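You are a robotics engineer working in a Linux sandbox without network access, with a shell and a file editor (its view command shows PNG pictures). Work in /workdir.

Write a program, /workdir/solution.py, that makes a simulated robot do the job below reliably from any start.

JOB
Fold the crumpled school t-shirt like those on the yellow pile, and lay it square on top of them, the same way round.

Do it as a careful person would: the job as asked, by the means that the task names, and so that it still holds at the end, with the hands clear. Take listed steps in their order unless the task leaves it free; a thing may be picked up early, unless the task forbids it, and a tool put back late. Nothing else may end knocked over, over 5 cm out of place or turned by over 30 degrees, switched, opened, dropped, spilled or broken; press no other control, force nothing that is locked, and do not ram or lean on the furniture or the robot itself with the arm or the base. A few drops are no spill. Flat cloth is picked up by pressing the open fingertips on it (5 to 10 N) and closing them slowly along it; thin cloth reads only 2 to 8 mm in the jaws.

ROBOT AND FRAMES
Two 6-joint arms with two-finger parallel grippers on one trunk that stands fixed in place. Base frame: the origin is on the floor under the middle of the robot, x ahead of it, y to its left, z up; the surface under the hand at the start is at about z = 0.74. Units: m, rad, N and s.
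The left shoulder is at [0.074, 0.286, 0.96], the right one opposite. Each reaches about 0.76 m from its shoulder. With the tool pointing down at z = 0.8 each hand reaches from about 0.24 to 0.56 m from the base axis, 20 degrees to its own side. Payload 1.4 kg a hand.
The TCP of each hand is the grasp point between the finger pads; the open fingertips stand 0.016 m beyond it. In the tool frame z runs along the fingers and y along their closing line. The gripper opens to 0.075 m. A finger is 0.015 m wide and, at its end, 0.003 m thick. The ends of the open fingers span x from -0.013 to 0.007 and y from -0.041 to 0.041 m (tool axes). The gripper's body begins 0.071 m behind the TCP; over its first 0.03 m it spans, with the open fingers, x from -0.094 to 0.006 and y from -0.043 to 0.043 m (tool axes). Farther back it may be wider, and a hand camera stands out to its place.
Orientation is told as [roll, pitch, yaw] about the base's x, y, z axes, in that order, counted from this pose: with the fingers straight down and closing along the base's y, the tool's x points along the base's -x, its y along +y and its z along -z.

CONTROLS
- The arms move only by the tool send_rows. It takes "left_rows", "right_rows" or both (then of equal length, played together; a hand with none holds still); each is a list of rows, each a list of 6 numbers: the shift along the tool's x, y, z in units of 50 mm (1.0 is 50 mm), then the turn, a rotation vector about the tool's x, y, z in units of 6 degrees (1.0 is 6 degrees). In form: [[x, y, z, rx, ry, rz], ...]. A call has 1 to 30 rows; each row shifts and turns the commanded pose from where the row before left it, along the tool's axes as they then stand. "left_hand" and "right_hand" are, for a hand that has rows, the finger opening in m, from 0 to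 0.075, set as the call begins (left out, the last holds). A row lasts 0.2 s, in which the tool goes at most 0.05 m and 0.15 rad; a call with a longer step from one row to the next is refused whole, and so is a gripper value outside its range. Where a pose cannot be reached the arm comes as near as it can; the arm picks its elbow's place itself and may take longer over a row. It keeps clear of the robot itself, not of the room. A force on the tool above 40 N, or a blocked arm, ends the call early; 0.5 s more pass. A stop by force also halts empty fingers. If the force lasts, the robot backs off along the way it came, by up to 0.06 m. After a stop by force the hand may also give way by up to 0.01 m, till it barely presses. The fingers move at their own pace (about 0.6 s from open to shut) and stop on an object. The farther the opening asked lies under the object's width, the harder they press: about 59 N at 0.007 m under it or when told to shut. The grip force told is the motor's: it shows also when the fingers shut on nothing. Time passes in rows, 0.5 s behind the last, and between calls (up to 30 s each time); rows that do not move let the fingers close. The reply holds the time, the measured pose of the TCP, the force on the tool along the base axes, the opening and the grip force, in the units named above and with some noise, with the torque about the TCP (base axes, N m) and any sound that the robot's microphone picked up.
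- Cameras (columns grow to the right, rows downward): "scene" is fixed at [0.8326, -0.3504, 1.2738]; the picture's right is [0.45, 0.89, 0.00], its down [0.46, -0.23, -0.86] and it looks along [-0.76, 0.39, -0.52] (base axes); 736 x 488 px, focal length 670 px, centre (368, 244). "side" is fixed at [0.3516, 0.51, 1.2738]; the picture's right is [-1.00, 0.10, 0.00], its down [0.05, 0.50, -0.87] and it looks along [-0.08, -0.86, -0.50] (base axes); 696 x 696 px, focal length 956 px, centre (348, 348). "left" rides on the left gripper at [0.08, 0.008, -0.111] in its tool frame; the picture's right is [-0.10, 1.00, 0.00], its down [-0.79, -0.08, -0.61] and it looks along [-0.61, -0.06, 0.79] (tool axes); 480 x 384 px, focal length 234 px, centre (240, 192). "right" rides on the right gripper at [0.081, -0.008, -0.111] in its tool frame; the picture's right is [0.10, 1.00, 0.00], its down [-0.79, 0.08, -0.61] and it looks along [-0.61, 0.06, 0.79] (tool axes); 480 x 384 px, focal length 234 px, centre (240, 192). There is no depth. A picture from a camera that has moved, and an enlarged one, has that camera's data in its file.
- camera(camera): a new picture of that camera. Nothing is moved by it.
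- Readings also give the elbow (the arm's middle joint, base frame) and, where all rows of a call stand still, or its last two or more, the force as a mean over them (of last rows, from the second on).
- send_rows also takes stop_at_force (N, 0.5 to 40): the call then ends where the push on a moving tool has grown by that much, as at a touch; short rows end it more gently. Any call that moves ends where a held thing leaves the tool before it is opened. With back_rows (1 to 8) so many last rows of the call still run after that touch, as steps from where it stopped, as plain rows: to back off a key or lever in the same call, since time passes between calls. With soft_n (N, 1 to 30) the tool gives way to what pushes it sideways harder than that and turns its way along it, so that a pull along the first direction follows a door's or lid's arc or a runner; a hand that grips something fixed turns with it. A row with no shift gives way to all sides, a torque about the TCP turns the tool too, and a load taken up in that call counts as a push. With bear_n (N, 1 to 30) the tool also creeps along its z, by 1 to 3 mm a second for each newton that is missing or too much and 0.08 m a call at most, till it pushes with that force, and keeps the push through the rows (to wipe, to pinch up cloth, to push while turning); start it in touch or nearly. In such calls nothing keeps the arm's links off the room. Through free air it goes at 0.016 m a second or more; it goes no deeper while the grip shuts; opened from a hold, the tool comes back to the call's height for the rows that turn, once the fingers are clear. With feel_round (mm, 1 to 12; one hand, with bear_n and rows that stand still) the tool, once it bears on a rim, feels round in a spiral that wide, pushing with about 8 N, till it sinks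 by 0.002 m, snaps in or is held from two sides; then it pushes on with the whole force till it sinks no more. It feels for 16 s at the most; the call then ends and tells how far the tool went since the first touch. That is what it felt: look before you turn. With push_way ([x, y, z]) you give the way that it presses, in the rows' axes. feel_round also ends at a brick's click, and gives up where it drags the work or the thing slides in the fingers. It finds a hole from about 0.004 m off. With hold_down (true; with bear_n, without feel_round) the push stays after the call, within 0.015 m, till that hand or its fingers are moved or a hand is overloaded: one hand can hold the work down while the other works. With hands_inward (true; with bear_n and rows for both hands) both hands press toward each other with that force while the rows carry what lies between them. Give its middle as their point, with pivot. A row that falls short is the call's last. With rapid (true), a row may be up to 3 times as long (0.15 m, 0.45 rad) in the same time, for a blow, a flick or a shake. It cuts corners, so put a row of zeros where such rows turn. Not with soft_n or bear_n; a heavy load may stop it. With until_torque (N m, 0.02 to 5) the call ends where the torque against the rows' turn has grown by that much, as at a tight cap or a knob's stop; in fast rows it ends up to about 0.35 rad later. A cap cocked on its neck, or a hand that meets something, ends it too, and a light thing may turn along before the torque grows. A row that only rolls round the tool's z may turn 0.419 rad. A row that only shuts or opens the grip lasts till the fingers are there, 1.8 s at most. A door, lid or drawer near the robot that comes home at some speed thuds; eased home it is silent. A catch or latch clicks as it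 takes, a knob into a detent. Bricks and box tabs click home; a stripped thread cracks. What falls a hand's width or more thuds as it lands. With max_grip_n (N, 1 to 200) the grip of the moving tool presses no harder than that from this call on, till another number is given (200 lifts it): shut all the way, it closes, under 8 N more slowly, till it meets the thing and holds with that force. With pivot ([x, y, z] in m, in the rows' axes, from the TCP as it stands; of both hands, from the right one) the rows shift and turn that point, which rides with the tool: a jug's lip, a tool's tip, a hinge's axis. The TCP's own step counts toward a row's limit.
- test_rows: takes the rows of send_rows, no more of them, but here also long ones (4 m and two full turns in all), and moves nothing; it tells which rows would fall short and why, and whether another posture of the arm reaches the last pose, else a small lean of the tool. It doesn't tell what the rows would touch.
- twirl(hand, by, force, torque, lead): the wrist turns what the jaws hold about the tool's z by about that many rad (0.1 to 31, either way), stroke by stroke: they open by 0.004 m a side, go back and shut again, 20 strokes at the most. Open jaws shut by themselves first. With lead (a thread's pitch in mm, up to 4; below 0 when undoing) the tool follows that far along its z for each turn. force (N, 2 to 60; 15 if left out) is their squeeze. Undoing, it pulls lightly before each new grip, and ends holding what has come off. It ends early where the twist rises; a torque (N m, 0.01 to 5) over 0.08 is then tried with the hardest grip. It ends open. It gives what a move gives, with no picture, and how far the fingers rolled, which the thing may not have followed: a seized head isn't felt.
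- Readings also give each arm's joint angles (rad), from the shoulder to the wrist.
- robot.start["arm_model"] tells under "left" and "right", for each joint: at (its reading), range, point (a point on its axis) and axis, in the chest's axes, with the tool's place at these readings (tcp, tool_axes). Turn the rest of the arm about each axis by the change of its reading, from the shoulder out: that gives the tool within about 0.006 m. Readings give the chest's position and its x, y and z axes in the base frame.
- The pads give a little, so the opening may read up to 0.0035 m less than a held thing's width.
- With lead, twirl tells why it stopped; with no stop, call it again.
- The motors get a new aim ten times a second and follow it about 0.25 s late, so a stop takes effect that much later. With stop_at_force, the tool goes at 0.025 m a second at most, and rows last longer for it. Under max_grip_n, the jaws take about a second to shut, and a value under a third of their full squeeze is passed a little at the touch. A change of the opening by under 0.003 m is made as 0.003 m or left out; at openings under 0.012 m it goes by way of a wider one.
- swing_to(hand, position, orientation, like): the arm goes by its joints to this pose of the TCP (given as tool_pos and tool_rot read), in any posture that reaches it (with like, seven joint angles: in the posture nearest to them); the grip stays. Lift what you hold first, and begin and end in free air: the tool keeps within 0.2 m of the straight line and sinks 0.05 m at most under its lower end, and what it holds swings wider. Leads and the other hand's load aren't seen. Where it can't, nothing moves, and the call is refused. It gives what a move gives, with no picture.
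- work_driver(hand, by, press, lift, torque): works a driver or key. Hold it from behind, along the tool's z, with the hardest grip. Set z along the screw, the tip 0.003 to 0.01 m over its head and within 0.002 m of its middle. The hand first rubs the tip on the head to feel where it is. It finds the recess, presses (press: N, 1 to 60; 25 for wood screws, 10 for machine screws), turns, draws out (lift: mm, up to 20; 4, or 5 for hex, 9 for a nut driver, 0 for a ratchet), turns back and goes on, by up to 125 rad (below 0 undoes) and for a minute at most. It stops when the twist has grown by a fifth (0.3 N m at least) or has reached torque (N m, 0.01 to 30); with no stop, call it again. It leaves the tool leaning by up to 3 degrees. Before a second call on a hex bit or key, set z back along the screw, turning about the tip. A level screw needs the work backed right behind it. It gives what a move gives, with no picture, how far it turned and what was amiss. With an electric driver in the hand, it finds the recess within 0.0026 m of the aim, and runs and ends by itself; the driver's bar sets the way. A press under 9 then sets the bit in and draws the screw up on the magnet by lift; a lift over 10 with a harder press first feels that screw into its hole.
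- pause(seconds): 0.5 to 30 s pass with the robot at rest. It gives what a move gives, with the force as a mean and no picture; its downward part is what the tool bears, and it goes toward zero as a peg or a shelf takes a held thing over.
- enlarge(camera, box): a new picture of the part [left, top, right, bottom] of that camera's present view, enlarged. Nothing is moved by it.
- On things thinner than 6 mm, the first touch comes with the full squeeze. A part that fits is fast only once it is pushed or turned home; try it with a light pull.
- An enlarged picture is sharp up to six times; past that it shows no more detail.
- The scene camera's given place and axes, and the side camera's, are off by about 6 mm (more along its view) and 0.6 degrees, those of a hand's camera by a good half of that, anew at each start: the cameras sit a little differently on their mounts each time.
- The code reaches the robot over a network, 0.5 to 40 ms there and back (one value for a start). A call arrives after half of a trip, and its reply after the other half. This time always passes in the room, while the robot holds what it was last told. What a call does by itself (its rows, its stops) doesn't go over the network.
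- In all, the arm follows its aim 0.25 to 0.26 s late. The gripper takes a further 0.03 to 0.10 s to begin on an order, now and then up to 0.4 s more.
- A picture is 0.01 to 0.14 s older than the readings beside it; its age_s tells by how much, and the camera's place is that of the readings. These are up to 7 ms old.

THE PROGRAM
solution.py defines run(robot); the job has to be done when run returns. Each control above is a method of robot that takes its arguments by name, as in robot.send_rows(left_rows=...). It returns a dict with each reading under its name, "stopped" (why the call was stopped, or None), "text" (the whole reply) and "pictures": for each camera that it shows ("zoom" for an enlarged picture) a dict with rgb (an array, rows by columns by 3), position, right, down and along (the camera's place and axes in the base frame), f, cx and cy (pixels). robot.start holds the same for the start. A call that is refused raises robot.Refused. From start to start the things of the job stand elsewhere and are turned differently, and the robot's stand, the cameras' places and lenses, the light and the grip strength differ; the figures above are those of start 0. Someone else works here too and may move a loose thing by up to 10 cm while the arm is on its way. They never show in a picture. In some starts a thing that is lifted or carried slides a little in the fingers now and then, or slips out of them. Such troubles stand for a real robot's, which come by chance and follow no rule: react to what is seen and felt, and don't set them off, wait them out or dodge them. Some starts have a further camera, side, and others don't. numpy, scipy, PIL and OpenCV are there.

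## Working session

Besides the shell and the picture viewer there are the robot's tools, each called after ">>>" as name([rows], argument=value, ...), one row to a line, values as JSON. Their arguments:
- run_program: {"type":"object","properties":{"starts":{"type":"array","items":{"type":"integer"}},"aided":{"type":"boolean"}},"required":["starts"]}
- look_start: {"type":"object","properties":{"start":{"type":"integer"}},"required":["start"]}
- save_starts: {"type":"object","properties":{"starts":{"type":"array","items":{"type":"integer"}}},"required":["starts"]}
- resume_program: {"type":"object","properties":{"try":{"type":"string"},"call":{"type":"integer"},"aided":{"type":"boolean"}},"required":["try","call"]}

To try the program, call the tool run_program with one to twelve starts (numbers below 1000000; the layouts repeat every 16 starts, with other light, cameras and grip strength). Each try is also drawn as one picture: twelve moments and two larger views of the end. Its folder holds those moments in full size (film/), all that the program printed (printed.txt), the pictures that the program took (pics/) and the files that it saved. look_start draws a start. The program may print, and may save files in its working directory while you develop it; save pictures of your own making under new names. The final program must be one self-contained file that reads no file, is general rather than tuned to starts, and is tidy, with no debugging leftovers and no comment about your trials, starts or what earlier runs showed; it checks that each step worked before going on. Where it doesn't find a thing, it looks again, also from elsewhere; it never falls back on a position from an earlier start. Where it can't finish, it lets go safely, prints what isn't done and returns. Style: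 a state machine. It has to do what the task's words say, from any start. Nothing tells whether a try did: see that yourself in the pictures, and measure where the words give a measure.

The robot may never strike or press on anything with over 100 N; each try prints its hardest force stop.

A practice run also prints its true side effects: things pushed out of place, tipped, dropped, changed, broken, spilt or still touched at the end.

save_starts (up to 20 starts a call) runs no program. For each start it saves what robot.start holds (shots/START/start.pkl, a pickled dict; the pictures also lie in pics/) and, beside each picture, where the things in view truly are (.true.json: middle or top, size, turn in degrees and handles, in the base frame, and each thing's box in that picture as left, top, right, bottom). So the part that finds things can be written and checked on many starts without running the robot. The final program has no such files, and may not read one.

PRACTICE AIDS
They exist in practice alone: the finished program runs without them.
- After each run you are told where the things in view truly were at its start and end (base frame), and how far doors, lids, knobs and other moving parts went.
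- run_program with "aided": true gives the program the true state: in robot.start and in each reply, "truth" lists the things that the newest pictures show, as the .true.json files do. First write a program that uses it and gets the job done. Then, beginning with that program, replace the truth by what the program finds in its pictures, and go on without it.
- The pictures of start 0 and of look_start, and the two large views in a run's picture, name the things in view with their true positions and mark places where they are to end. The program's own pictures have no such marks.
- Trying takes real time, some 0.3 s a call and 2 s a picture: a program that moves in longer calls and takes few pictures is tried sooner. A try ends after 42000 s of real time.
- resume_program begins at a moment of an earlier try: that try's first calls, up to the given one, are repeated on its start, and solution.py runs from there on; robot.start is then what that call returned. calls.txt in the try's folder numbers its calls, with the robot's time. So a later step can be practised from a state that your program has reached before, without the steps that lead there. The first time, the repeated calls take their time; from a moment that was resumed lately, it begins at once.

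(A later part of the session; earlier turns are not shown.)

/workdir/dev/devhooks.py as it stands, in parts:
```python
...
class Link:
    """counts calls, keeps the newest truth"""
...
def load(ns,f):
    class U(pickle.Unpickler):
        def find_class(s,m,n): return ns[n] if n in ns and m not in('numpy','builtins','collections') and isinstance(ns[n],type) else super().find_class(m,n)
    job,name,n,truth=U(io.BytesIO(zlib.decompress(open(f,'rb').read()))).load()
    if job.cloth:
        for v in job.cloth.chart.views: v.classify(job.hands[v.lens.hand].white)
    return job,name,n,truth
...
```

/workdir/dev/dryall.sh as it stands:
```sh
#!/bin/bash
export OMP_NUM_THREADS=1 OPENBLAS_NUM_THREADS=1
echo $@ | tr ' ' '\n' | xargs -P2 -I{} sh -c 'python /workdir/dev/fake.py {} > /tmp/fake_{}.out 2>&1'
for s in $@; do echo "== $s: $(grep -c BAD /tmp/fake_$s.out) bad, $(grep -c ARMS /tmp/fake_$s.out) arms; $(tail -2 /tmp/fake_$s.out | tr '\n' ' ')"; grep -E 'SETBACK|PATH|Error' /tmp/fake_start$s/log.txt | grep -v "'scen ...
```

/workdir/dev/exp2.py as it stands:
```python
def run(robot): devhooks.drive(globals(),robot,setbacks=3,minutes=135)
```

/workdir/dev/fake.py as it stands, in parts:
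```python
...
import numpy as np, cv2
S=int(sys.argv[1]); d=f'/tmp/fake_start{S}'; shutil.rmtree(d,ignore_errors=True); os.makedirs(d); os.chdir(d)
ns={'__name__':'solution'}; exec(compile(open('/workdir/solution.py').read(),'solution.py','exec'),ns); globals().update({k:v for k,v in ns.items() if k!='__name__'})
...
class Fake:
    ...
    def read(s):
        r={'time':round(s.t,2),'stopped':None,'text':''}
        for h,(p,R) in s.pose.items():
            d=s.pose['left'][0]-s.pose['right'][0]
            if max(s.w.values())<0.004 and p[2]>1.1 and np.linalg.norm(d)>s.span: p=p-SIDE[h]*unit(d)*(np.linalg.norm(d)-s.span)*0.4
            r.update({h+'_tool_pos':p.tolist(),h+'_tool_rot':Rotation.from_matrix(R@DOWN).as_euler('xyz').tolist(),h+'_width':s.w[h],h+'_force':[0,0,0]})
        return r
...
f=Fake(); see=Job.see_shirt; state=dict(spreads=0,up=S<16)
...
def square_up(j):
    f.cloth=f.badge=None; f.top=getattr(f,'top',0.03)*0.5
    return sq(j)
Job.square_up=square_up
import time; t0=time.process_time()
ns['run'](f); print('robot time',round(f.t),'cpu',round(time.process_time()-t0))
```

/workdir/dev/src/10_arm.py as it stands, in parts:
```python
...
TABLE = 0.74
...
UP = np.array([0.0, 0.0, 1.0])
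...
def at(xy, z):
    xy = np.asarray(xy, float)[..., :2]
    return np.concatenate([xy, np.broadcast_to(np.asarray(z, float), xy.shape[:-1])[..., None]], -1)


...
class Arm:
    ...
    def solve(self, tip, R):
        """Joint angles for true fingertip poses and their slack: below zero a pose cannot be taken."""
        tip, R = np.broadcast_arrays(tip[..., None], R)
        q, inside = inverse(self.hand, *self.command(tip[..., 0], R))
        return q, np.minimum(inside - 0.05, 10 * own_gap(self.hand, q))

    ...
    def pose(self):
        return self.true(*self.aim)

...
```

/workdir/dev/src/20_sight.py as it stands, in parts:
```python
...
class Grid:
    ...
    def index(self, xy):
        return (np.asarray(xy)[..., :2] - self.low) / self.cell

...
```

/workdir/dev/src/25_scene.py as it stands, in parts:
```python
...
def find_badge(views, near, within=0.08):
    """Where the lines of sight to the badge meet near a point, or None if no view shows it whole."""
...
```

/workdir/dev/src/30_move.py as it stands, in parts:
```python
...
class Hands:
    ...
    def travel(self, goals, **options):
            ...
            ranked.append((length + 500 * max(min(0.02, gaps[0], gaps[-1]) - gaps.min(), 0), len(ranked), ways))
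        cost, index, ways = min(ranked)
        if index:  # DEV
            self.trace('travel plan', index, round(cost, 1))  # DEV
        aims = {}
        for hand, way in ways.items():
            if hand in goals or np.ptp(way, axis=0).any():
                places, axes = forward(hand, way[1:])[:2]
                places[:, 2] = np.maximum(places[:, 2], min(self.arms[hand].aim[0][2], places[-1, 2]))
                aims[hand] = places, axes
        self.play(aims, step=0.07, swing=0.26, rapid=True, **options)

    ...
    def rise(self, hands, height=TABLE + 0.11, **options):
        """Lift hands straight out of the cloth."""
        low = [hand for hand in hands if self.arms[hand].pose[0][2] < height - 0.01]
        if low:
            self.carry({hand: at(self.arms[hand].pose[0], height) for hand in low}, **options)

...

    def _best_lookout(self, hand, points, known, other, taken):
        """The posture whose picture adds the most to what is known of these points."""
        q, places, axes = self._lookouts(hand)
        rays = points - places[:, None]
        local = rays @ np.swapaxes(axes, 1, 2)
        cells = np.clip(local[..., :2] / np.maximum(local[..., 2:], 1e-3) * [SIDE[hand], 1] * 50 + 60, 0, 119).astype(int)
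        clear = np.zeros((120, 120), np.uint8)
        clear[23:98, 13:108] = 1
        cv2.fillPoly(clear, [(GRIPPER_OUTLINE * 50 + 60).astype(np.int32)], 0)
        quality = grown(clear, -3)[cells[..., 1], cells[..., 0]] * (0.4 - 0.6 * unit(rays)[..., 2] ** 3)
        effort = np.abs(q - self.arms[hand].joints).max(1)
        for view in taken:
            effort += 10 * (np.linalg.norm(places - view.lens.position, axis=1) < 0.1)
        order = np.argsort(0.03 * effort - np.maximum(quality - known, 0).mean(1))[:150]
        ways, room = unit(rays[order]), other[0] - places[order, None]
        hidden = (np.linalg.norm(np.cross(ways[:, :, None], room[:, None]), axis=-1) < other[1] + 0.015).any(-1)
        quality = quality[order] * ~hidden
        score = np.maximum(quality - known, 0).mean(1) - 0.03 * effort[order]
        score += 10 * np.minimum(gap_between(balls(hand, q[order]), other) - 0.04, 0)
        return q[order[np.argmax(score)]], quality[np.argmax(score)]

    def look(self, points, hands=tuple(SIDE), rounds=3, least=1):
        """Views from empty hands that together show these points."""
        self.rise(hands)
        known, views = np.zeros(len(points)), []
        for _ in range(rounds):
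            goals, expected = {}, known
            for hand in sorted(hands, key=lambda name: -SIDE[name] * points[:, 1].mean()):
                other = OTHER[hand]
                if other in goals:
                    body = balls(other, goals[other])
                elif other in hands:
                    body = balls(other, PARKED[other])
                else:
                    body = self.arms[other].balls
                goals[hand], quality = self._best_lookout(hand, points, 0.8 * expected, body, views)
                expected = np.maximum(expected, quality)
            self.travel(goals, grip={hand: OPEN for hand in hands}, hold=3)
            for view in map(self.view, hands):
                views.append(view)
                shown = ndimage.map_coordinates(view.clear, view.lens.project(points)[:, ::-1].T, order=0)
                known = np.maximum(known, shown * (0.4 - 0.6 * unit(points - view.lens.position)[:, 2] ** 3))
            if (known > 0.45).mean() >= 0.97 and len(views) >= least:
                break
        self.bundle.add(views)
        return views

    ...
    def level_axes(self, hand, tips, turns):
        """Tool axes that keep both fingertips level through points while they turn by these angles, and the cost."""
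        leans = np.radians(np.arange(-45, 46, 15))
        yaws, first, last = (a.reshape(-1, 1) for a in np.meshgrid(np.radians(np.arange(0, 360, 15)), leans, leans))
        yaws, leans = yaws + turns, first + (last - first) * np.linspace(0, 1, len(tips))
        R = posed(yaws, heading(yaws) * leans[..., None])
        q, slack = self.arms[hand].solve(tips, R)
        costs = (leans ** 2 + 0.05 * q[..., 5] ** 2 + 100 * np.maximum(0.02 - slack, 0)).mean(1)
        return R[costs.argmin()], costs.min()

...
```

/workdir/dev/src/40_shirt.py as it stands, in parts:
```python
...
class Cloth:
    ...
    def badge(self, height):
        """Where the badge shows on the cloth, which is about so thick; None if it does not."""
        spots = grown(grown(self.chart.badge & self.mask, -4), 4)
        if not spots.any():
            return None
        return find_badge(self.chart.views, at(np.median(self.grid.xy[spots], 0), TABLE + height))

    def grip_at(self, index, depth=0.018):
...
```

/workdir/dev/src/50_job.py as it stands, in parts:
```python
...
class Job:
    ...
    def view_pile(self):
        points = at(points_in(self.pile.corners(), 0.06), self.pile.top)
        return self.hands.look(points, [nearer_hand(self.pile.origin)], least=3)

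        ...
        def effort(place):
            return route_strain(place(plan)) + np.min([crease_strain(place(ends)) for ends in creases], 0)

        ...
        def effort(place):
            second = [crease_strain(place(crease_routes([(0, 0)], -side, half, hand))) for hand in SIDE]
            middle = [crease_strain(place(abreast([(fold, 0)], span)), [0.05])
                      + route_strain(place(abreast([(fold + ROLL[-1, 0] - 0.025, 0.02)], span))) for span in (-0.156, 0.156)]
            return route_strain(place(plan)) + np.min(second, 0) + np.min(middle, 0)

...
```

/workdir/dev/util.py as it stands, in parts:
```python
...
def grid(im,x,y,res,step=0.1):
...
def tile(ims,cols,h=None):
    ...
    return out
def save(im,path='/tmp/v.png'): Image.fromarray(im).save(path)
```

```bash
cd /workdir; cat dev/util.py; cat dev/off.py | head -40; ls /tmp/fake_start9/*.z; cat > /tmp/t9.py <<'EOF'
import sys,glob; sys.argv=['x','9']
src=open('/workdir/dev/fake.py').read().replace("shutil.rmtree(d,ignore_errors=True); os.makedirs(d); ","")
src=src[:src.index('import time; t0')]
exec(src)
import devhooks
job,name,n,_=devhooks.load(ns,sorted(glob.glob('state_*square_up.z'))[1])
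job.hands.robot=devhooks.Link(f)
for h,a in job.hands.arms.items(): f.pose[h]=a.read
f.cloth=None; f.top=0.007
vs=job.view_pile()
from PIL import Image
ims=[]
for v in vs:
    im=v.rgb.copy(); im[~v.clear]//=3; ims.append(im); print(v.lens.hand,v.lens.position)
Image.fromarray(np.hstack(ims)).save('/tmp/v.png')
print({h:a.tip for h,a in job.hands.arms.items()})
EOF
python /tmp/t9.py
```

```text
import json, pickle, numpy as np, cv2
from PIL import Image
def loadpic(path):
    d=json.load(open(path[:-4]+'.json'))
    d={k:(np.array(v) if isinstance(v,list) else v) for k,v in d.items()}
    d['rgb']=np.array(Image.open(path).convert('RGB'))
    return d
def project(p,P):
    d=np.asarray(P,float)-p['position']
    z=d@p['along']
    return np.stack([p['cx']+p['f']*(d@p['right'])/z,p['cy']+p['f']*(d@p['down'])/z],-1),z
def backproject(p,uv,z):
    uv=np.asarray(uv,float)
    r=p['along']+(uv[...,:1]-p['cx'])/p['f']*p['right']+(uv[...,1:]-p['cy'])/p['f']*p['down']
    t=(z-p['position'][2])/r[...,2:]
    return p['position']+t*r
def ortho(p,z=0.74,x=(-0.3,1.1),y=(-1.0,1.0),res=0.004):
    xs=np.arange(x[1],x[0],-res); ys=np.arange(y[1],y[0],-res)
    X,Y=np.meshgrid(xs,ys,indexing='ij')
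    uv,d=project(p,np.stack([X,Y,np.full_like(X,z)],-1))
    uv[d<=0.01]=-10
    return cv2.remap(p['rgb'],uv[...,0].astype('f4'),uv[...,1].astype('f4'),cv2.INTER_LINEAR)
def grid(im,x,y,res,step=0.1):
    im=np.ascontiguousarray(im)
    for v in np.arange(np.ceil(x[0]/step)*step,x[1],step):
        for w in np.arange(np.ceil(y[0]/step)*step,y[1],step):
            c=(int(round((y[1]-w)/res)),int(round((x[1]-v)/res)))
            cv2.circle(im,c,1,(255,0,0),-1)
    for v in np.arange(np.ceil(x[0]/step)*step,x[1],step): cv2.putText(im,'%.1f'%v,(0,int((x[1]-v)/res)+4),0,0.35,(255,0,255))
    for w in np.arange(np.ceil(y[0]/step)*step,y[1],step*2): cv2.putText(im,'%.1f'%w,(int((y[1]-w)/res)-10,10),0,0.35,(255,0,255))
    return im
def tile(ims,cols,h=None):
    if h: ims=[cv2.resize(i,(int(i.shape[1]*h/i.shape[0]),h),interpolation=cv2.INTER_AREA) for i in ims]
    H=max(i.shape[0] for i in ims); W=max(i.shape[1] for i in ims)
    rows=(len(ims)+cols-1)//cols
    out=np.zeros((rows*H,cols*W,3),np.uint8)
    for k,i in enumerate(ims):
        if i.ndim==2: i=np.dstack([i]*3)
        out[k//cols*H:k//cols*H+i.shape[0],k%cols*W:k%cols*W+i.shape[1]]=i
    return out
def save(im,path='/tmp/v.png'): Image.fromarray(im).save(path)
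import sys,pickle,time,glob; sys.path.insert(0,'/workdir/dev')
from util import *
np.set_printoptions(precision=3, suppress=True, linewidth=200)
exec(''.join(open(f).read() for f in sorted(glob.glob('/workdir/dev/src/*.py'))))
def views008(s,pick=(1,2,3,6,9,10,12)):
    L=pickle.load(open(f'/workdir/runs/008_start{s}/log.pkl','rb'))
    L=[l for l in L if l[0] in SIDE][2:]
    arms={h:Arm(h,L[0][2]) for h in SIDE}; V=[]
    for k,(c,p,r,t) in enumerate(L):
        if k//2 in pick:
            for a in arms.values(): a.note(r)
            V.append(View(c,p,arms))
    for h in SIDE:
        w=table_white([v for v in V if v.hand==h])
        for v in V:
            if v.hand==h: v.classify(w)
    return V,arms,L
def loadmap(path):
    d=pickle.load(open(path,'rb')); V=[]
    for w in d['views']:
        v=View.__new__(View); v.lens=Lens.__new__(Lens); v.lens.__dict__.update({k:x for k,x in w.items() if k not in('rgb','clear','white')}); v.rgb=w['rgb']; v.clear=np.unpackbits(w['clear']).reshape(v.rgb.shape[:2])>0; v.classify(w['white']); V.append(v)
    g=Grid(d['low'],d['low']+(np.array(d['shape'])-0.5)*d['cell'],d['cell'])
    return V,g,d['truth']
def loadstate(path):
    ns=globals()
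    class U(pickle.Unpickler):
        def find_class(s,m,n): return ns[n] if n in ns and m not in('numpy','builtins') and isinstance(ns[n],type) else super().find_class(m,n)
    return U(open(path,'rb')).load()[0]
/tmp/fake_start9/state_0036_take_stock.z
/tmp/fake_start9/state_0036_take_tip.z
/tmp/fake_start9/state_0040_start_afresh.z
/tmp/fake_start9/state_0040_trail.z
/tmp/fake_start9/state_0053_trail.z
/tmp/fake_start9/state_0064_spread.z
/tmp/fake_start9/state_0076_take_corners.z
/tmp/fake_start9/state_0076_take_stock.z
/tmp/fake_start9/state_0080_spread.z
/tmp/fake_start9/state_0089_take_hem.z
/tmp/fake_start9/state_0089_take_stock.z
/tmp/fake_start9/state_0093_lay_flat.z
/tmp/fake_start9/state_0100_first_side.z
/tmp/fake_start9/state_0100_take_stock.z
/tmp/fake_start9/state_0114_second_side.z
/tmp/fake_start9/state_0114_take_stock.z
/tmp/fake_start9/state_0125_roll.z
/tmp/fake_start9/state_0125_take_stock.z
/tmp/fake_start9/state_0148_stage.z
/tmp/fake_start9/state_0148_take_stock.z
/tmp/fake_start9/state_0156_stack.z
/tmp/fake_start9/state_0156_stage.z
/tmp/fake_start9/state_0156_take_stock.z
/tmp/fake_start9/state_0164_square_up.z
/tmp/fake_start9/state_0175_square_up.z
/tmp/fake_start9/state_0181_recover.z
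/tmp/fake_start9/state_0194_recover.z
/tmp/fake_start9/state_0207_recover.z
/tmp/fake_start9/state_0220_recover.z
right [ 0.282 -0.202  1.215]
right [ 0.211 -0.113  1.208]
right [0.295 0.022 1.2  ]
{'left': array([0.294, 0.36 , 0.981]), 'right': array([ 0.33 , -0.017,  1.057])}
```

View /tmp/v.png

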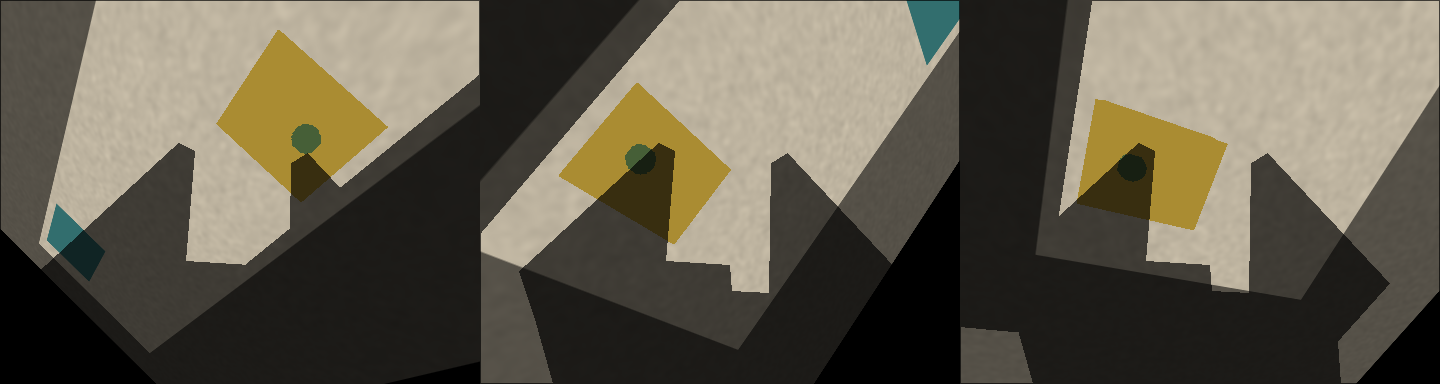

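```bash
cd /workdir; python - <<'EOF'
s=open('dev/src/30_move.py').read()
s=s.replace('''    def _best_lookout(self, hand, points, known, other, taken):
        """The posture whose picture adds the most to what is known of these points."""
''','''    def _best_lookout(self, hand, points, known, other, taken, focus):
        """The posture whose picture adds the most to what is known of these points, and shows all those in focus."""
        def gain(shown):
            return np.maximum(shown - known, 0).mean(1) + 0.3 * shown[:, focus].min(1, initial=1)

''')
s=s.replace("order = np.argsort(0.03 * effort - np.maximum(quality - known, 0).mean(1))[:150]","order = np.argsort(0.03 * effort - gain(quality))[:150]")
s=s.replace("score = np.maximum(quality - known, 0).mean(1) - 0.03 * effort[order]","score = gain(quality) - 0.03 * effort[order]")
s=s.replace('''        """Views from empty hands that together show these points."""
        self.rise(hands)
        known, views = np.zeros(len(points)), []
''','''        """Views from empty hands that together show these points; where several are asked for, each shows their middle."""
        self.rise(hands)
        known, views = np.zeros(len(points)), []
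        focus = np.linalg.norm(points - points.mean(0), axis=1) < 0.08 * (least > 1)
''')
s=s.replace("0.8 * expected, body, views)","0.8 * expected, body, views, focus)")
s=s.replace('''        q, slack = self.arms[hand].solve(tips, R)
        costs = (leans''','''        q, slack = self.arms[hand].solve(tips, R)
        slack[:, [0, -1]] = np.minimum(slack[:, [0, -1]], self.arms[hand].solve(tips[[0, -1]] + 0.07 * UP, R[:, [0, -1]])[1])
        costs = (leans''')
open('dev/src/30_move.py','w').write(s)
s=open('dev/src/40_shirt.py').read()
s=s.replace('''        return find_badge(self.chart.views, at(np.median(self.grid.xy[spots], 0), TABLE + height))
''','''        rough = at(np.median(self.grid.xy[spots], 0), TABLE + height)
        exact = find_badge(self.chart.views, rough)
        return rough if exact is None else exact
''')
open('dev/src/40_shirt.py','w').write(s)
EOF
python dev/build.py dev/exp2.py; dev/dryall.sh 9 3 25 19
```

```text
== 9: 0 bad, 0 arms; None None robot time 235 cpu 44 
PATH  take_hem lay_flat first_side second_side roll stage stage stack square_up square_up square_up
== 3: 0 bad, 0 arms; None None robot time 222 cpu 40 
PATH  take_hem lay_flat first_side second_side roll stage stage stack square_up square_up
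== 25: 14 bad, 0 arms; None None robot time 268 cpu 48 
PATH  take_hem lay_flat turn_over spread take_hem lay_flat first_side second_side roll stage stage stack square_up square_up
== 19: 0 bad, 0 arms; None None robot time 263 cpu 46 
PATH  take_hem lay_flat turn_over spread take_hem lay_flat first_side second_side roll stage stage stack square_up square_up
```

```bash
cd /workdir; cat /tmp/fake_25.out | head -8;  grep -v '^   [0-9]' /tmp/fake_start25/log.txt | grep -v truth | cut -c1-230 | grep -A22 'STATE turn_over'
```

```text
BAD 157.8 left [0.339 0.276 1.115] [ 0.23 -0.03  1.38  1.58 -0.29 -1.15] -0.044 0.078
BAD 157.8 left [0.332 0.284 1.115] [ 0.23 -0.    1.33  1.63 -0.25 -1.  ] -0.091 0.073
BAD 157.8 left [0.325 0.294 1.115] [ 0.23  0.03  1.28  1.67 -0.21 -0.85] -0.136 0.058
BAD 157.8 left [0.319 0.304 1.115] [ 0.24  0.05  1.23  1.71 -0.18 -0.7 ] -0.178 0.04
BAD 157.8 left [0.312 0.314 1.115] [ 0.24  0.08  1.19  1.75 -0.14 -0.55] -0.216 0.023
BAD 157.8 left [0.306 0.326 1.115] [ 0.24  0.1   1.15  1.79 -0.1  -0.4 ] -0.251 0.006
BAD 157.8 left [0.3   0.337 1.115] [ 0.24  0.12  1.12  1.82 -0.07 -0.26] -0.282 -0.008
BAD 157.8 left [0.295 0.349 1.115] [ 0.25  0.14  1.1   1.84 -0.03 -0.11] -0.308 -0.019
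[94 118s 26] STATE turn_over
[94 118s 26] pair -2.14 1 span 0.44970283417732865
[98 124s 26] STATE spread
[101 130s 27] spread 0.46 [0.48 0.2 ] [-0.985  0.174]
[110 140s 29] STATE take_stock
[110 140s 29] stock 0.847 0.972 [0.626 0.175] [-0.985  0.174] False
[110 140s 29] STATE take_hem
[110 140s 29] pair 0.04 -1 span 0.2763184956133777
[114 146s 29] STATE lay_flat
[114 146s 30] lay site [0.63  0.065] [-0.866  0.5  ] 0.4
[121 158s 31] travel plan 6 3.7
[124 163s 32] STATE take_stock
[124 163s 33] stock 0.968 0.852 [0.628 0.068] [-0.866  0.5  ] [0.277 0.001]
[124 163s 33] lay [0.63  0.065] [-0.868  0.497] [0.002 0.002] [ 2.  1.  2.  1.  0. -1.  3.  3.  1. -2.  1.  2. -2.  3.  2. -0. -2.  1. -1. -0. -1.  3.  1.  2.  3.  3. -2. -1.  1. -0.  1.  3.  2.  2.  3.  1.]
[124 163s 33] STATE first_side
[124 163s 34] first [(np.float64(10.3), 1, array([0.42 , 0.005]), 100), (np.float64(16.7), 1, array([0.375, 0.005]), 90)]
[124 163s 34]   grasps [('right', array([0.565, 0.003]), array([ 2.621,  0.454, -0.26 ])), ('left', array([0.262, 0.177]), array([-0.52 , -0.076,  0.043]))]
[135 181s 36] STATE take_stock
[135 181s 36] half 0.964 -1 [0.422 0.002] [-0.174  0.985] [0.283 0.002]
[135 181s 36] STATE second_side
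[135 181s 37] second [0.421 0.004] [-0.184  0.983] [0.09  0.086] [-0.085 -0.089] 0.005
[135 181s 37] tuck 0.74 [('right', array([0.499, 0.044]), array([-1.386, -0.048,  0.257])), ('left', array([0.439, 0.388]), array([1.755, 0.   , 0.   ]))]
[146 196s 38] STATE take_stock
```

```bash
cd /workdir; python - <<'EOF'
s=open('dev/src/30_move.py').read()
s=s.replace("min(self.arms[hand].aim[0][2], places[-1, 2]))","min(self.arms[hand].aim[0][2], places[-1, 2], TABLE + 0.18))")
open('dev/src/30_move.py','w').write(s)
EOF
python dev/build.py dev/exp2.py; dev/dryall.sh 25 0; ls runs | tail -5; cat dev/lg.sh; cat dev/last.py
```

```text
== 25: 0 bad, 0 arms; None None robot time 269 cpu 51 
PATH  take_hem lay_flat turn_over spread take_hem lay_flat first_side second_side roll stage stage stack square_up square_up
== 0: 0 bad, 0 arms; None None robot time 236 cpu 45 
PATH  take_hem lay_flat first_side second_side roll stage stage stack square_up square_up square_up
021_start2
022_start2
023_start2
024_start2
025_start2
#!/bin/bash
# lg.sh N [all]
for d in $(ls -d /workdir/runs/0* | tail -$1); do echo $d; if [ -z "$2" ]; then grep -v '^   \|^resumed\|travel conf\|STATE' $d/log.txt; else tail -n +2 $d/log.txt; fi | sed 's/np.float64//g; s/array//g' | cut -c1-${3:-220}; done
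"""last.py N COLS H reach [pattern]: maps and snaps of the newest N runs"""
import sys; A=sys.argv[1:]; __name__='x'
exec(open('/workdir/dev/big.py').read())
import re,os
n,cols,h,reach=int(A[0]),int(A[1]),int(A[2]),float(A[3]); pat=A[4] if len(A)>4 else '.'
ims=[]
for d in sorted(glob.glob('/workdir/runs/0*'))[-n:]:
    for f in sorted(glob.glob(d+'/m*.pkl')+glob.glob(d+'/s0*.jpg'),key=lambda f:os.path.basename(f)[1:]):
        if not re.search(pat,os.path.basename(f)): continue
        if f.endswith('pkl'): ims.append(bigmap(f,reach))
        else:
            im=np.array(Image.open(f).convert('RGB')); w=im.shape[1]; H=im.shape[0]; im=np.ascontiguousarray(im[:,(w-H)//2:(w+H)//2]); cv2.putText(im,f.split('runs/')[-1][:-4],(3,16),0,0.55,(255,0,255),1); ims.append(im)
save(tile(ims,cols,h))
```

>>> run_program(starts=[0,1,2,3,5,6,7,8,9,10,11,15], aided=true)

```text
start 0: the program ran to its end; ended at 262 s after 151 calls; force stops 0; side effects: none; picture: runs/026_start0/film.png
truly, at the start (base frame, m): yellow school t-shirt middle [0.441, -0.003, 0.77], its own corners (two of the hem, then the upper outer ends) [[0.405, 0.003, 0.741], [0.405, 0.061, 0.742], [0.392, 0.022, 0.763], [0.475, 0.002, 0.741]], the middle of its top edge [0.464, 0.065, 0.743], 21% lying open; folded school t-shirt middle [0.355, -0.465, 0.771], turned -89.0 degrees; folded school t-shirt middle [0.365, -0.461, 0.75], turned -91.0 degrees
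truly, at the end (base frame, m): yellow school t-shirt middle [0.35, -0.466, 0.794], its own corners (two of the hem, then the upper outer ends) [[0.436, -0.403, 0.786], [0.44, -0.562, 0.786], [0.413, -0.453, 0.788], [0.38, -0.486, 0.786]], the middle of its top edge [0.472, -0.474, 0.784], 30% lying open; folded school t-shirt middle [0.355, -0.465, 0.771], turned -89.0 degrees; folded school t-shirt middle [0.365, -0.461, 0.75], turned -91.0 degrees
None None

start 1: the program ran to its end; ended at 480 s after 249 calls; force stops 1, the hardest at 40 N; side effects: sh basket was pushed out of place; sh basket is still touched; sh tee is still touched; picture: runs/026_start1/film.png
truly, at the start (base frame, m): yellow school t-shirt middle [0.442, -0.376, 0.77], its own corners (two of the hem, then the upper outer ends) [[0.41, -0.358, 0.741], [0.43, -0.303, 0.742], [0.405, -0.336, 0.763], [0.475, -0.383, 0.741]], the middle of its top edge [0.487, -0.32, 0.743], 21% lying open; folded school t-shirt middle [0.355, -0.715, 0.771], turned -89.0 degrees; folded school t-shirt middle [0.365, -0.711, 0.75], turned -91.0 degrees
truly, at the end (base frame, m): yellow school t-shirt middle [0.424, -0.202, 0.75], its own corners (two of the hem, then the upper outer ends) [[0.499, -0.022, 0.742], [0.639, -0.233, 0.742], [0.442, -0.266, 0.741], [0.219, -0.065, 0.747]], the middle of its top edge [0.275, -0.308, 0.746], 66% lying open; small wash basket middle [0.678, -0.032, 0.782], turned -76.0 degrees
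recover the shirt is not folded

start 2: the program ran to its end; ended at 347 s after 204 calls; force stops 1, the hardest at 48 N; side effects: none; picture: runs/026_start2/film.png
truly, at the start (base frame, m): yellow school t-shirt middle [0.399, -0.026, 0.77], its own corners (two of the hem, then the upper outer ends) [[0.363, -0.026, 0.741], [0.353, 0.032, 0.742], [0.347, -0.009, 0.763], [0.432, -0.014, 0.741]], the middle of its top edge [0.411, 0.046, 0.743], 21% lying open; folded school t-shirt middle [0.305, -0.415, 0.771], turned -89.0 degrees; folded school t-shirt middle [0.315, -0.411, 0.75], turned -91.0 degrees
truly, at the end (base frame, m): yellow school t-shirt middle [0.305, -0.416, 0.793], its own corners (two of the hem, then the upper outer ends) [[0.407, -0.356, 0.789], [0.396, -0.475, 0.792], [0.347, -0.408, 0.79], [0.351, -0.462, 0.788]], the middle of its top edge [0.408, -0.432, 0.783], 27% lying open; folded school t-shirt middle [0.303, -0.415, 0.771], turned -89.0 degrees; folded school t-shirt middle [0.314, -0.41, 0.75], turned -91.0 degrees
None None

start 3: the program ran to its end; ended at 469 s after 268 calls; force stops 0; side effects: sh basket was pushed out of place; sh tee is still touched; sh basket was dropped, not set down; picture: runs/026_start3/film.png
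truly, at the start (base frame, m): yellow school t-shirt middle [0.411, -0.283, 0.77], its own corners (two of the hem, then the upper outer ends) [[0.375, -0.275, 0.741], [0.378, -0.217, 0.742], [0.364, -0.256, 0.763], [0.445, -0.278, 0.741]], the middle of its top edge [0.437, -0.215, 0.743], 21% lying open; folded school t-shirt middle [0.305, -0.715, 0.771], turned -89.0 degrees
truly, at the end (base frame, m): yellow school t-shirt middle [0.527, -0.238, 0.779], its own corners (two of the hem, then the upper outer ends) [[0.348, -0.126, 0.742], [0.366, -0.376, 0.742], [0.604, -0.426, 0.762], [0.605, -0.021, 0.747]], the middle of its top edge [0.52, -0.234, 0.823], 51% lying open; small wash basket middle [0.664, -0.258, 0.777], turned 137.0 degrees; folded school t-shirt middle [0.315, -0.711, 0.75], turned -91.0 degrees; folded school t-shirt middle [0.305, -0.715, 0.771], turned -89.0 degrees
spread the shirt is not folded

start 5: the program ran to its end; ended at 104 s after 67 calls; force stops 0; side effects: sh tee is still touched; picture: runs/026_start5/film.png
truly, at the start (base frame, m): yellow school t-shirt middle [0.5, -0.33, 0.77], its own corners (two of the hem, then the upper outer ends) [[0.464, -0.323, 0.741], [0.465, -0.264, 0.742], [0.452, -0.303, 0.763], [0.533, -0.325, 0.741]], the middle of its top edge [0.524, -0.262, 0.743], 21% lying open; folded school t-shirt middle [0.405, -0.665, 0.771], turned -89.0 degrees; folded school t-shirt middle [0.415, -0.66, 0.75], turned -91.0 degrees
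truly, at the end (base frame, m): yellow school t-shirt middle [0.358, -0.064, 0.938], its own corners (two of the hem, then the upper outer ends) [[0.466, -0.07, 0.865], [0.338, -0.016, 0.742], [0.398, -0.065, 0.754], [0.355, -0.033, 1.163]], the middle of its top edge [0.426, -0.044, 1.007], 11% lying open
recover the shirt is not folded

start 6: the program ran to its end; ended at 465 s after 253 calls; force stops 0; side effects: none; picture: runs/026_start6/film.png
truly, at the start (base frame, m): yellow school t-shirt middle [0.447, -0.181, 0.77], its own corners (two of the hem, then the upper outer ends) [[0.416, -0.163, 0.741], [0.437, -0.108, 0.742], [0.411, -0.141, 0.763], [0.481, -0.188, 0.741]], the middle of its top edge [0.493, -0.126, 0.743], 21% lying open; folded school t-shirt middle [0.405, -0.515, 0.771], turned -89.0 degrees; folded school t-shirt middle [0.415, -0.511, 0.75], turned -91.0 degrees
truly, at the end (base frame, m): yellow school t-shirt middle [0.383, 0.088, 0.749], its own corners (two of the hem, then the upper outer ends) [[0.314, -0.131, 0.742], [0.368, -0.137, 0.741], [0.377, 0.204, 0.748], [0.467, 0.184, 0.742]], the middle of its top edge [0.41, 0.278, 0.742], 49% lying open
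recover the shirt is not folded

start 7: the program ran to its end; ended at 292 s after 158 calls; force stops 0; side effects: none; picture: runs/026_start7/film.png
truly, at the start (base frame, m): yellow school t-shirt middle [0.448, -0.061, 0.77], its own corners (two of the hem, then the upper outer ends) [[0.414, -0.048, 0.741], [0.426, 0.01, 0.742], [0.406, -0.027, 0.763], [0.482, -0.062, 0.741]], the middle of its top edge [0.485, 0.001, 0.743], 21% lying open; folded school t-shirt middle [0.405, -0.415, 0.771], turned -89.0 degrees; folded school t-shirt middle [0.415, -0.411, 0.75], turned -91.0 degrees
truly, at the end (base frame, m): yellow school t-shirt middle [0.405, -0.407, 0.793], its own corners (two of the hem, then the upper outer ends) [[0.487, -0.363, 0.791], [0.483, -0.474, 0.793], [0.449, -0.371, 0.796], [0.475, -0.416, 0.787]], the middle of its top edge [0.517, -0.404, 0.783], 29% lying open; folded school t-shirt middle [0.404, -0.415, 0.771], turned -89.0 degrees; folded school t-shirt middle [0.415, -0.411, 0.75], turned -91.0 degrees
None None

start 8: the program ran to its end; ended at 253 s after 144 calls; force stops 0; side effects: none; picture: runs/026_start8/film.png
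truly, at the start (base frame, m): yellow school t-shirt middle [0.459, 0.008, 0.77], its own corners (two of the hem, then the upper outer ends) [[0.429, 0.029, 0.741], [0.454, 0.082, 0.742], [0.426, 0.052, 0.763], [0.492, -0.001, 0.741]], the middle of its top edge [0.509, 0.06, 0.743], 21% lying open; folded school t-shirt middle [0.405, -0.315, 0.771], turned -89.0 degrees; folded school t-shirt middle [0.415, -0.311, 0.75], turned -91.0 degrees
truly, at the end (base frame, m): yellow school t-shirt middle [0.42, -0.32, 0.798], its own corners (two of the hem, then the upper outer ends) [[0.499, -0.277, 0.783], [0.459, -0.353, 0.79], [0.486, -0.3, 0.794], [0.468, -0.325, 0.795]], the middle of its top edge [0.531, -0.323, 0.767], 27% lying open; folded school t-shirt middle [0.396, -0.314, 0.771], turned -90.0 degrees; folded school t-shirt middle [0.414, -0.311, 0.75], turned -92.0 degrees
None None

start 9: the program ran to its end; ended at 536 s after 308 calls; force stops 0; side effects: sh tee is still touched; picture: runs/026_start9/film.png
truly, at the start (base frame, m): yellow school t-shirt middle [0.317, 0.301, 0.77], its own corners (two of the hem, then the upper outer ends) [[0.285, 0.318, 0.741], [0.304, 0.374, 0.742], [0.279, 0.34, 0.763], [0.351, 0.296, 0.741]], the middle of its top edge [0.361, 0.359, 0.743], 21% lying open; folded school t-shirt middle [0.305, -0.115, 0.771], turned -89.0 degrees; folded school t-shirt middle [0.315, -0.111, 0.75], turned -91.0 degrees
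truly, at the end (base frame, m): yellow school t-shirt middle [0.424, 0.34, 0.792], its own corners (two of the hem, then the upper outer ends) [[0.352, 0.309, 0.773], [0.388, 0.165, 0.742], [0.314, 0.228, 0.752], [0.513, 0.438, 0.948]], the middle of its top edge [0.441, 0.357, 0.775], 32% lying open; folded school t-shirt middle [0.301, -0.118, 0.75], turned -84.0 degrees; folded school t-shirt middle [0.263, -0.147, 0.771], turned -74.0 degrees; small wash basket middle [0.66, 0.81, 0.777], turned -84.0 degrees
spread the shirt is not folded

start 10: the program ran to its end; ended at 500 s after 287 calls; force stops 0; side effects: none; picture: runs/026_start10/film.png
truly, at the start (base frame, m): yellow school t-shirt middle [0.418, -0.277, 0.77], its own corners (two of the hem, then the upper outer ends) [[0.388, -0.255, 0.741], [0.414, -0.203, 0.742], [0.385, -0.233, 0.763], [0.451, -0.287, 0.741]], the middle of its top edge [0.469, -0.226, 0.743], 21% lying open; folded school t-shirt middle [0.405, -0.715, 0.771], turned -89.0 degrees; folded school t-shirt middle [0.415, -0.711, 0.75], turned -91.0 degrees
truly, at the end (base frame, m): yellow school t-shirt middle [0.673, -0.685, 0.757], its own corners (two of the hem, then the upper outer ends) [[0.672, -0.649, 0.741], [0.7, -0.708, 0.741], [0.692, -0.626, 0.755], [0.723, -0.699, 0.768]], the middle of its top edge [0.771, -0.614, 0.742], 28% lying open; folded school t-shirt middle [0.416, -0.713, 0.75], turned -92.0 degrees; folded school t-shirt middle [0.4, -0.732, 0.771], turned -94.0 degrees
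None the folded shirt is not on the pile

start 11: the program ran to its end; ended at 445 s after 232 calls; force stops 0; side effects: sh tee is still touched; picture: runs/026_start11/film.png
truly, at the start (base frame, m): yellow school t-shirt middle [0.438, -0.023, 0.77], its own corners (two of the hem, then the upper outer ends) [[0.403, -0.01, 0.741], [0.415, 0.048, 0.742], [0.395, 0.011, 0.763], [0.472, -0.024, 0.741]], the middle of its top edge [0.473, 0.04, 0.743], 21% lying open; folded school t-shirt middle [0.405, -0.415, 0.771], turned -89.0 degrees; folded school t-shirt middle [0.415, -0.411, 0.75], turned -91.0 degrees
truly, at the end (base frame, m): yellow school t-shirt middle [0.492, 0.179, 0.788], its own corners (two of the hem, then the upper outer ends) [[0.536, 0.274, 0.945], [0.434, 0.17, 0.79], [0.495, 0.09, 0.741], [0.404, 0.172, 0.765]], the middle of its top edge [0.47, 0.028, 0.755], 26% lying open; folded school t-shirt middle [0.415, -0.411, 0.75], turned -91.0 degrees; folded school t-shirt middle [0.405, -0.415, 0.771], turned -89.0 degrees
spread the shirt is not folded

start 15: the program ran to its end; ended at 318 s after 184 calls; force stops 0; side effects: none; picture: runs/026_start15/film.png
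truly, at the start (base frame, m): yellow school t-shirt middle [0.419, -0.011, 0.77], its own corners (two of the hem, then the upper outer ends) [[0.392, 0.014, 0.741], [0.424, 0.063, 0.742], [0.392, 0.036, 0.763], [0.45, -0.025, 0.741]], the middle of its top edge [0.475, 0.034, 0.743], 21% lying open; folded school t-shirt middle [0.305, -0.415, 0.771], turned -89.0 degrees; folded school t-shirt middle [0.315, -0.411, 0.75], turned -91.0 degrees
truly, at the end (base frame, m): yellow school t-shirt middle [0.301, -0.424, 0.792], its own corners (two of the hem, then the upper outer ends) [[0.396, -0.384, 0.791], [0.366, -0.514, 0.784], [0.355, -0.41, 0.793], [0.34, -0.443, 0.788]], the middle of its top edge [0.413, -0.441, 0.783], 30% lying open; folded school t-shirt middle [0.305, -0.414, 0.771], turned -89.0 degrees; folded school t-shirt middle [0.315, -0.411, 0.75], turned -91.0 degrees
None the shirt does not lie square on the pile
```

```bash
cd /workdir
for d in runs/026_start*; do echo "== $d"; grep -E 'SETBACK|PATH|END|Error' $d/log.txt | cut -c1-420; done; ls runs/026_start0 | head -80
```

```text
== runs/026_start0
[151 262s 4428] END None None
PATH survey take_tip start_afresh trail trail spread take_hem lay_flat first_side second_side roll stage stage stack square_up square_up
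== runs/026_start1
[73 123s 2425] SETBACK take_corners the fingers shut on nothing
[74 124s 2456] SETBACK recover a move was stopped: stopped in row 1 (left hand): the force on the tool passed its limit at 40 N (the readings are from after the stop); the commanded pose is now the measured one
[187 353s 6313] SETBACK first_side a move fell short
[249 480s 8145] SETBACK take_hem the fingers shut on nothing
[249 480s 8145] END recover the shirt is not folded
PATH survey take_tip start_afresh trail trail spread take_corners ! recover ! recover take_tip start_afresh trail trail spread take_hem lay_flat take_tip start_afresh trail trail spread take_hem lay_flat first_side ! recover take_tip start_afresh trail trail spread take_hem lay_flat take_hem !
== runs/026_start10
[82 143s 2953] SETBACK take_hem a move fell short
[192 360s 6432] SETBACK roll the fingers shut on nothing
[287 500s 7820] END None the folded shirt is not on the pile
PATH survey take_tip start_afresh trail trail spread take_corners spread take_hem ! recover take_tip start_afresh trail trail spread take_corners spread take_hem lay_flat first_side second_side roll ! recover roll stage stage stage stage stage stage stage
== runs/026_start11
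[81 152s 3909] SETBACK spread a move fell short
[148 290s 6098] SETBACK roll a move fell short
[232 445s 8527] END spread the shirt is not folded
PATH survey take_tip start_afresh trail trail spread take_corners spread take_corners spread ! recover start_afresh trail trail spread take_hem lay_flat first_side second_side roll ! recover take_tip start_afresh trail trail spread take_hem lay_flat take_tip start_afresh trail trail
== runs/026_start15
[184 318s 5164] END None the shirt does not lie square on the pile
PATH survey take_tip start_afresh trail trail spread take_hem lay_flat first_side second_side roll stage stage stack square_up square_up square_up square_up square_up
== runs/026_start2
[125 233s 4267] SETBACK roll a move fell short
[127 235s 4327] SETBACK recover a move fell short
[130 238s 4346] SETBACK recover a move was stopped: stopped in row 4 (right hand): the force on the tool passed its limit at 48 N (the readings are from after the stop) (hand on the other arm); the commanded pose is now the measured one
[204 347s 5496] END None None
PATH survey take_tip start_afresh trail trail spread take_hem lay_flat turn_over spread take_hem lay_flat first_side second_side roll ! recover ! recover ! recover stage stage stage stage stack square_up square_up
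== runs/026_start3
[141 255s 4958] SETBACK take_corners the fingers shut on nothing
[196 345s 6231] SETBACK take_corners the shirt is out of reach
[268 469s 8186] END spread the shirt is not folded
PATH survey take_tip start_afresh trail trail spread take_corners spread take_corners spread take_corners spread take_tip start_afresh trail trail spread take_corners ! recover take_tip start_afresh trail trail spread take_corners ! recover take_tip start_afresh trail trail spread take_corners spread take_corners
== runs/026_start5
[61 93s 1749] SETBACK spread a move fell short
[63 97s 1882] SETBACK trail a move fell short
[65 102s 2030] SETBACK trail a move fell short
[67 104s 2086] SETBACK trail a move fell short
[67 104s 2087] END recover the shirt is not folded
PATH survey take_tip start_afresh trail trail spread ! recover start_afresh trail ! recover start_afresh trail ! recover start_afresh trail !
== runs/026_start6
[100 174s 3763] SETBACK take_corners a move fell short
[216 418s 7317] SETBACK roll a move was stopped: stopped in row 12 (right hand): the arm was blocked; the commanded pose is now the measured one
[233 436s 7370] SETBACK roll a move fell short
[253 465s 7443] SETBACK roll a move fell short
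[253 465s 7444] END recover the shirt is not folded
PATH survey take_tip start_afresh trail trail spread take_corners spread take_corners spread take_corners ! recover take_tip start_afresh trail trail spread take_corners spread take_corners spread take_hem lay_flat first_side second_side roll ! recover roll ! recover roll !
== runs/026_start7
[158 292s 4967] END None None
PATH survey take_tip start_afresh trail trail spread take_hem lay_flat first_side second_side roll stage stage stack square_up square_up
== runs/026_start8
[144 253s 4112] END None None
PATH survey take_tip start_afresh trail trail spread take_hem lay_flat first_side second_side roll stage stage stack square_up
== runs/026_start9
[149 281s 5556] SETBACK roll a move fell short
[176 313s 5647] SETBACK roll a move fell short
[203 346s 5752] SETBACK roll a move fell short
[308 536s 8401] END spread the shirt is not folded
PATH survey take_tip start_afresh trail trail spread take_corners spread take_hem lay_flat take_hem lay_flat take_hem lay_flat first_side second_side roll ! recover roll ! recover roll ! recover take_tip start_afresh trail trail spread take_hem lay_flat take_tip start_afresh trail trail
calls.txt
film
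film.png
log.txt
m0027_survey.pkl
m0027_survey.png
m0030_stock.pkl
m0030_stock.png
m0038_trail.pkl
m0038_trail.png
m0047_trail.pkl
m0047_trail.png
m0064_stock.pkl
m0064_stock.png
m0075_stock.pkl
m0075_stock.png
m0086_first.pkl
m0086_first.png
m0097_packet.pkl
m0097_packet.png
m0114_packet.pkl
m0114_packet.png
m0123_packet.pkl
m0123_packet.png
m0137_stacked.pkl
m0137_stacked.png
m0148_stacked.pkl
m0148_stacked.png
pics
printed.txt
s0151_end_scene.jpg
solution.py
state_0030_take_stock.key
state_0030_take_stock.z
state_0030_take_tip.key
state_0030_take_tip.z
state_0034_start_afresh.key
state_0034_start_afresh.z
state_0034_trail.key
state_0034_trail.z
state_0043_trail.key
state_0043_trail.z
state_0051_spread.key
state_0051_spread.z
state_0064_take_hem.key
state_0064_take_hem.z
state_0064_take_stock.key
state_0064_take_stock.z
state_0068_lay_flat.key
state_0068_lay_flat.z
state_0075_first_side.key
state_0075_first_side.z
state_0075_take_stock.key
state_0075_take_stock.z
state_0086_second_side.key
state_0086_second_side.z
state_0086_take_stock.key
state_0086_take_stock.z
state_0097_roll.key
state_0097_roll.z
state_0097_take_stock.key
state_0097_take_stock.z
state_0114_stage.key
state_0114_stage.z
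state_0114_take_stock.key
state_0114_take_stock.z
state_0123_stack.key
state_0123_stack.z
state_0123_stage.key
state_0123_stage.z
state_0123_take_stock.key
state_0123_take_stock.z
state_0131_square_up.key
state_0131_square_up.z
state_0142_square_up.key
state_0142_square_up.z
state_0148_end.key
state_0148_end.z
```

```bash
cd /workdir; python - <<'EOF'
import sys; sys.path.insert(0,'dev')
from util import *
import glob
ims=[]
for s in (0,2,7,8,15,10):
    f=glob.glob(f'runs/026_start{s}/s*end_scene.jpg')[0]
    im=np.array(Image.open(f)); cv2.putText(im,str(s),(5,25),0,0.9,(255,0,255),2); ims.append(im)
save(tile(ims,3))
EOF
cat dev/big.py
```

```text
"""big.py COLS H reach files... : sharp maps of kept states"""
exec(open('/workdir/dev/off.py').read())
def bigmap(f,reach=0.3,cell=0.001,z=0.746,best=False):
    V,g,t=loadmap(f); ch=Map(V,g); b=ch.blobs()
    c=np.array(t['own_corners'])[:,:2].mean(0) if t else g.xy[b[0]].mean(0)
    b=min(b,key=lambda m:np.linalg.norm(g.xy[m].mean(0)-c)); p=g.xy[b]; c=(p.min(0)+p.max(0))/2
    G=around(c,reach,cell); M=Map(V,G,z)
    im=np.ascontiguousarray(np.clip((M.colour*0.98)**1.3*255,0,255).astype('u1'))
    if t:
        for p,col in zip(t['own_corners']+[t['neck']],[(255,0,0),(255,90,0),(0,0,255),(0,160,255),(0,0,0)]): cv2.circle(im,tuple(int(v) for v in G.index(p)[::-1]),4,col,-1)
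    im=np.ascontiguousarray(im[::-1,::-1]); cv2.putText(im,f.split('runs/')[-1][:-4]+(f" {t['lies_open']} {t['top_z']}" if t else ''),(3,16),0,0.55,(255,0,255),1); return im
if __name__=='__main__':
    save(tile([bigmap(f,float(sys.argv[3])) for f in sys.argv[4:]],int(sys.argv[1]),int(sys.argv[2])))
```

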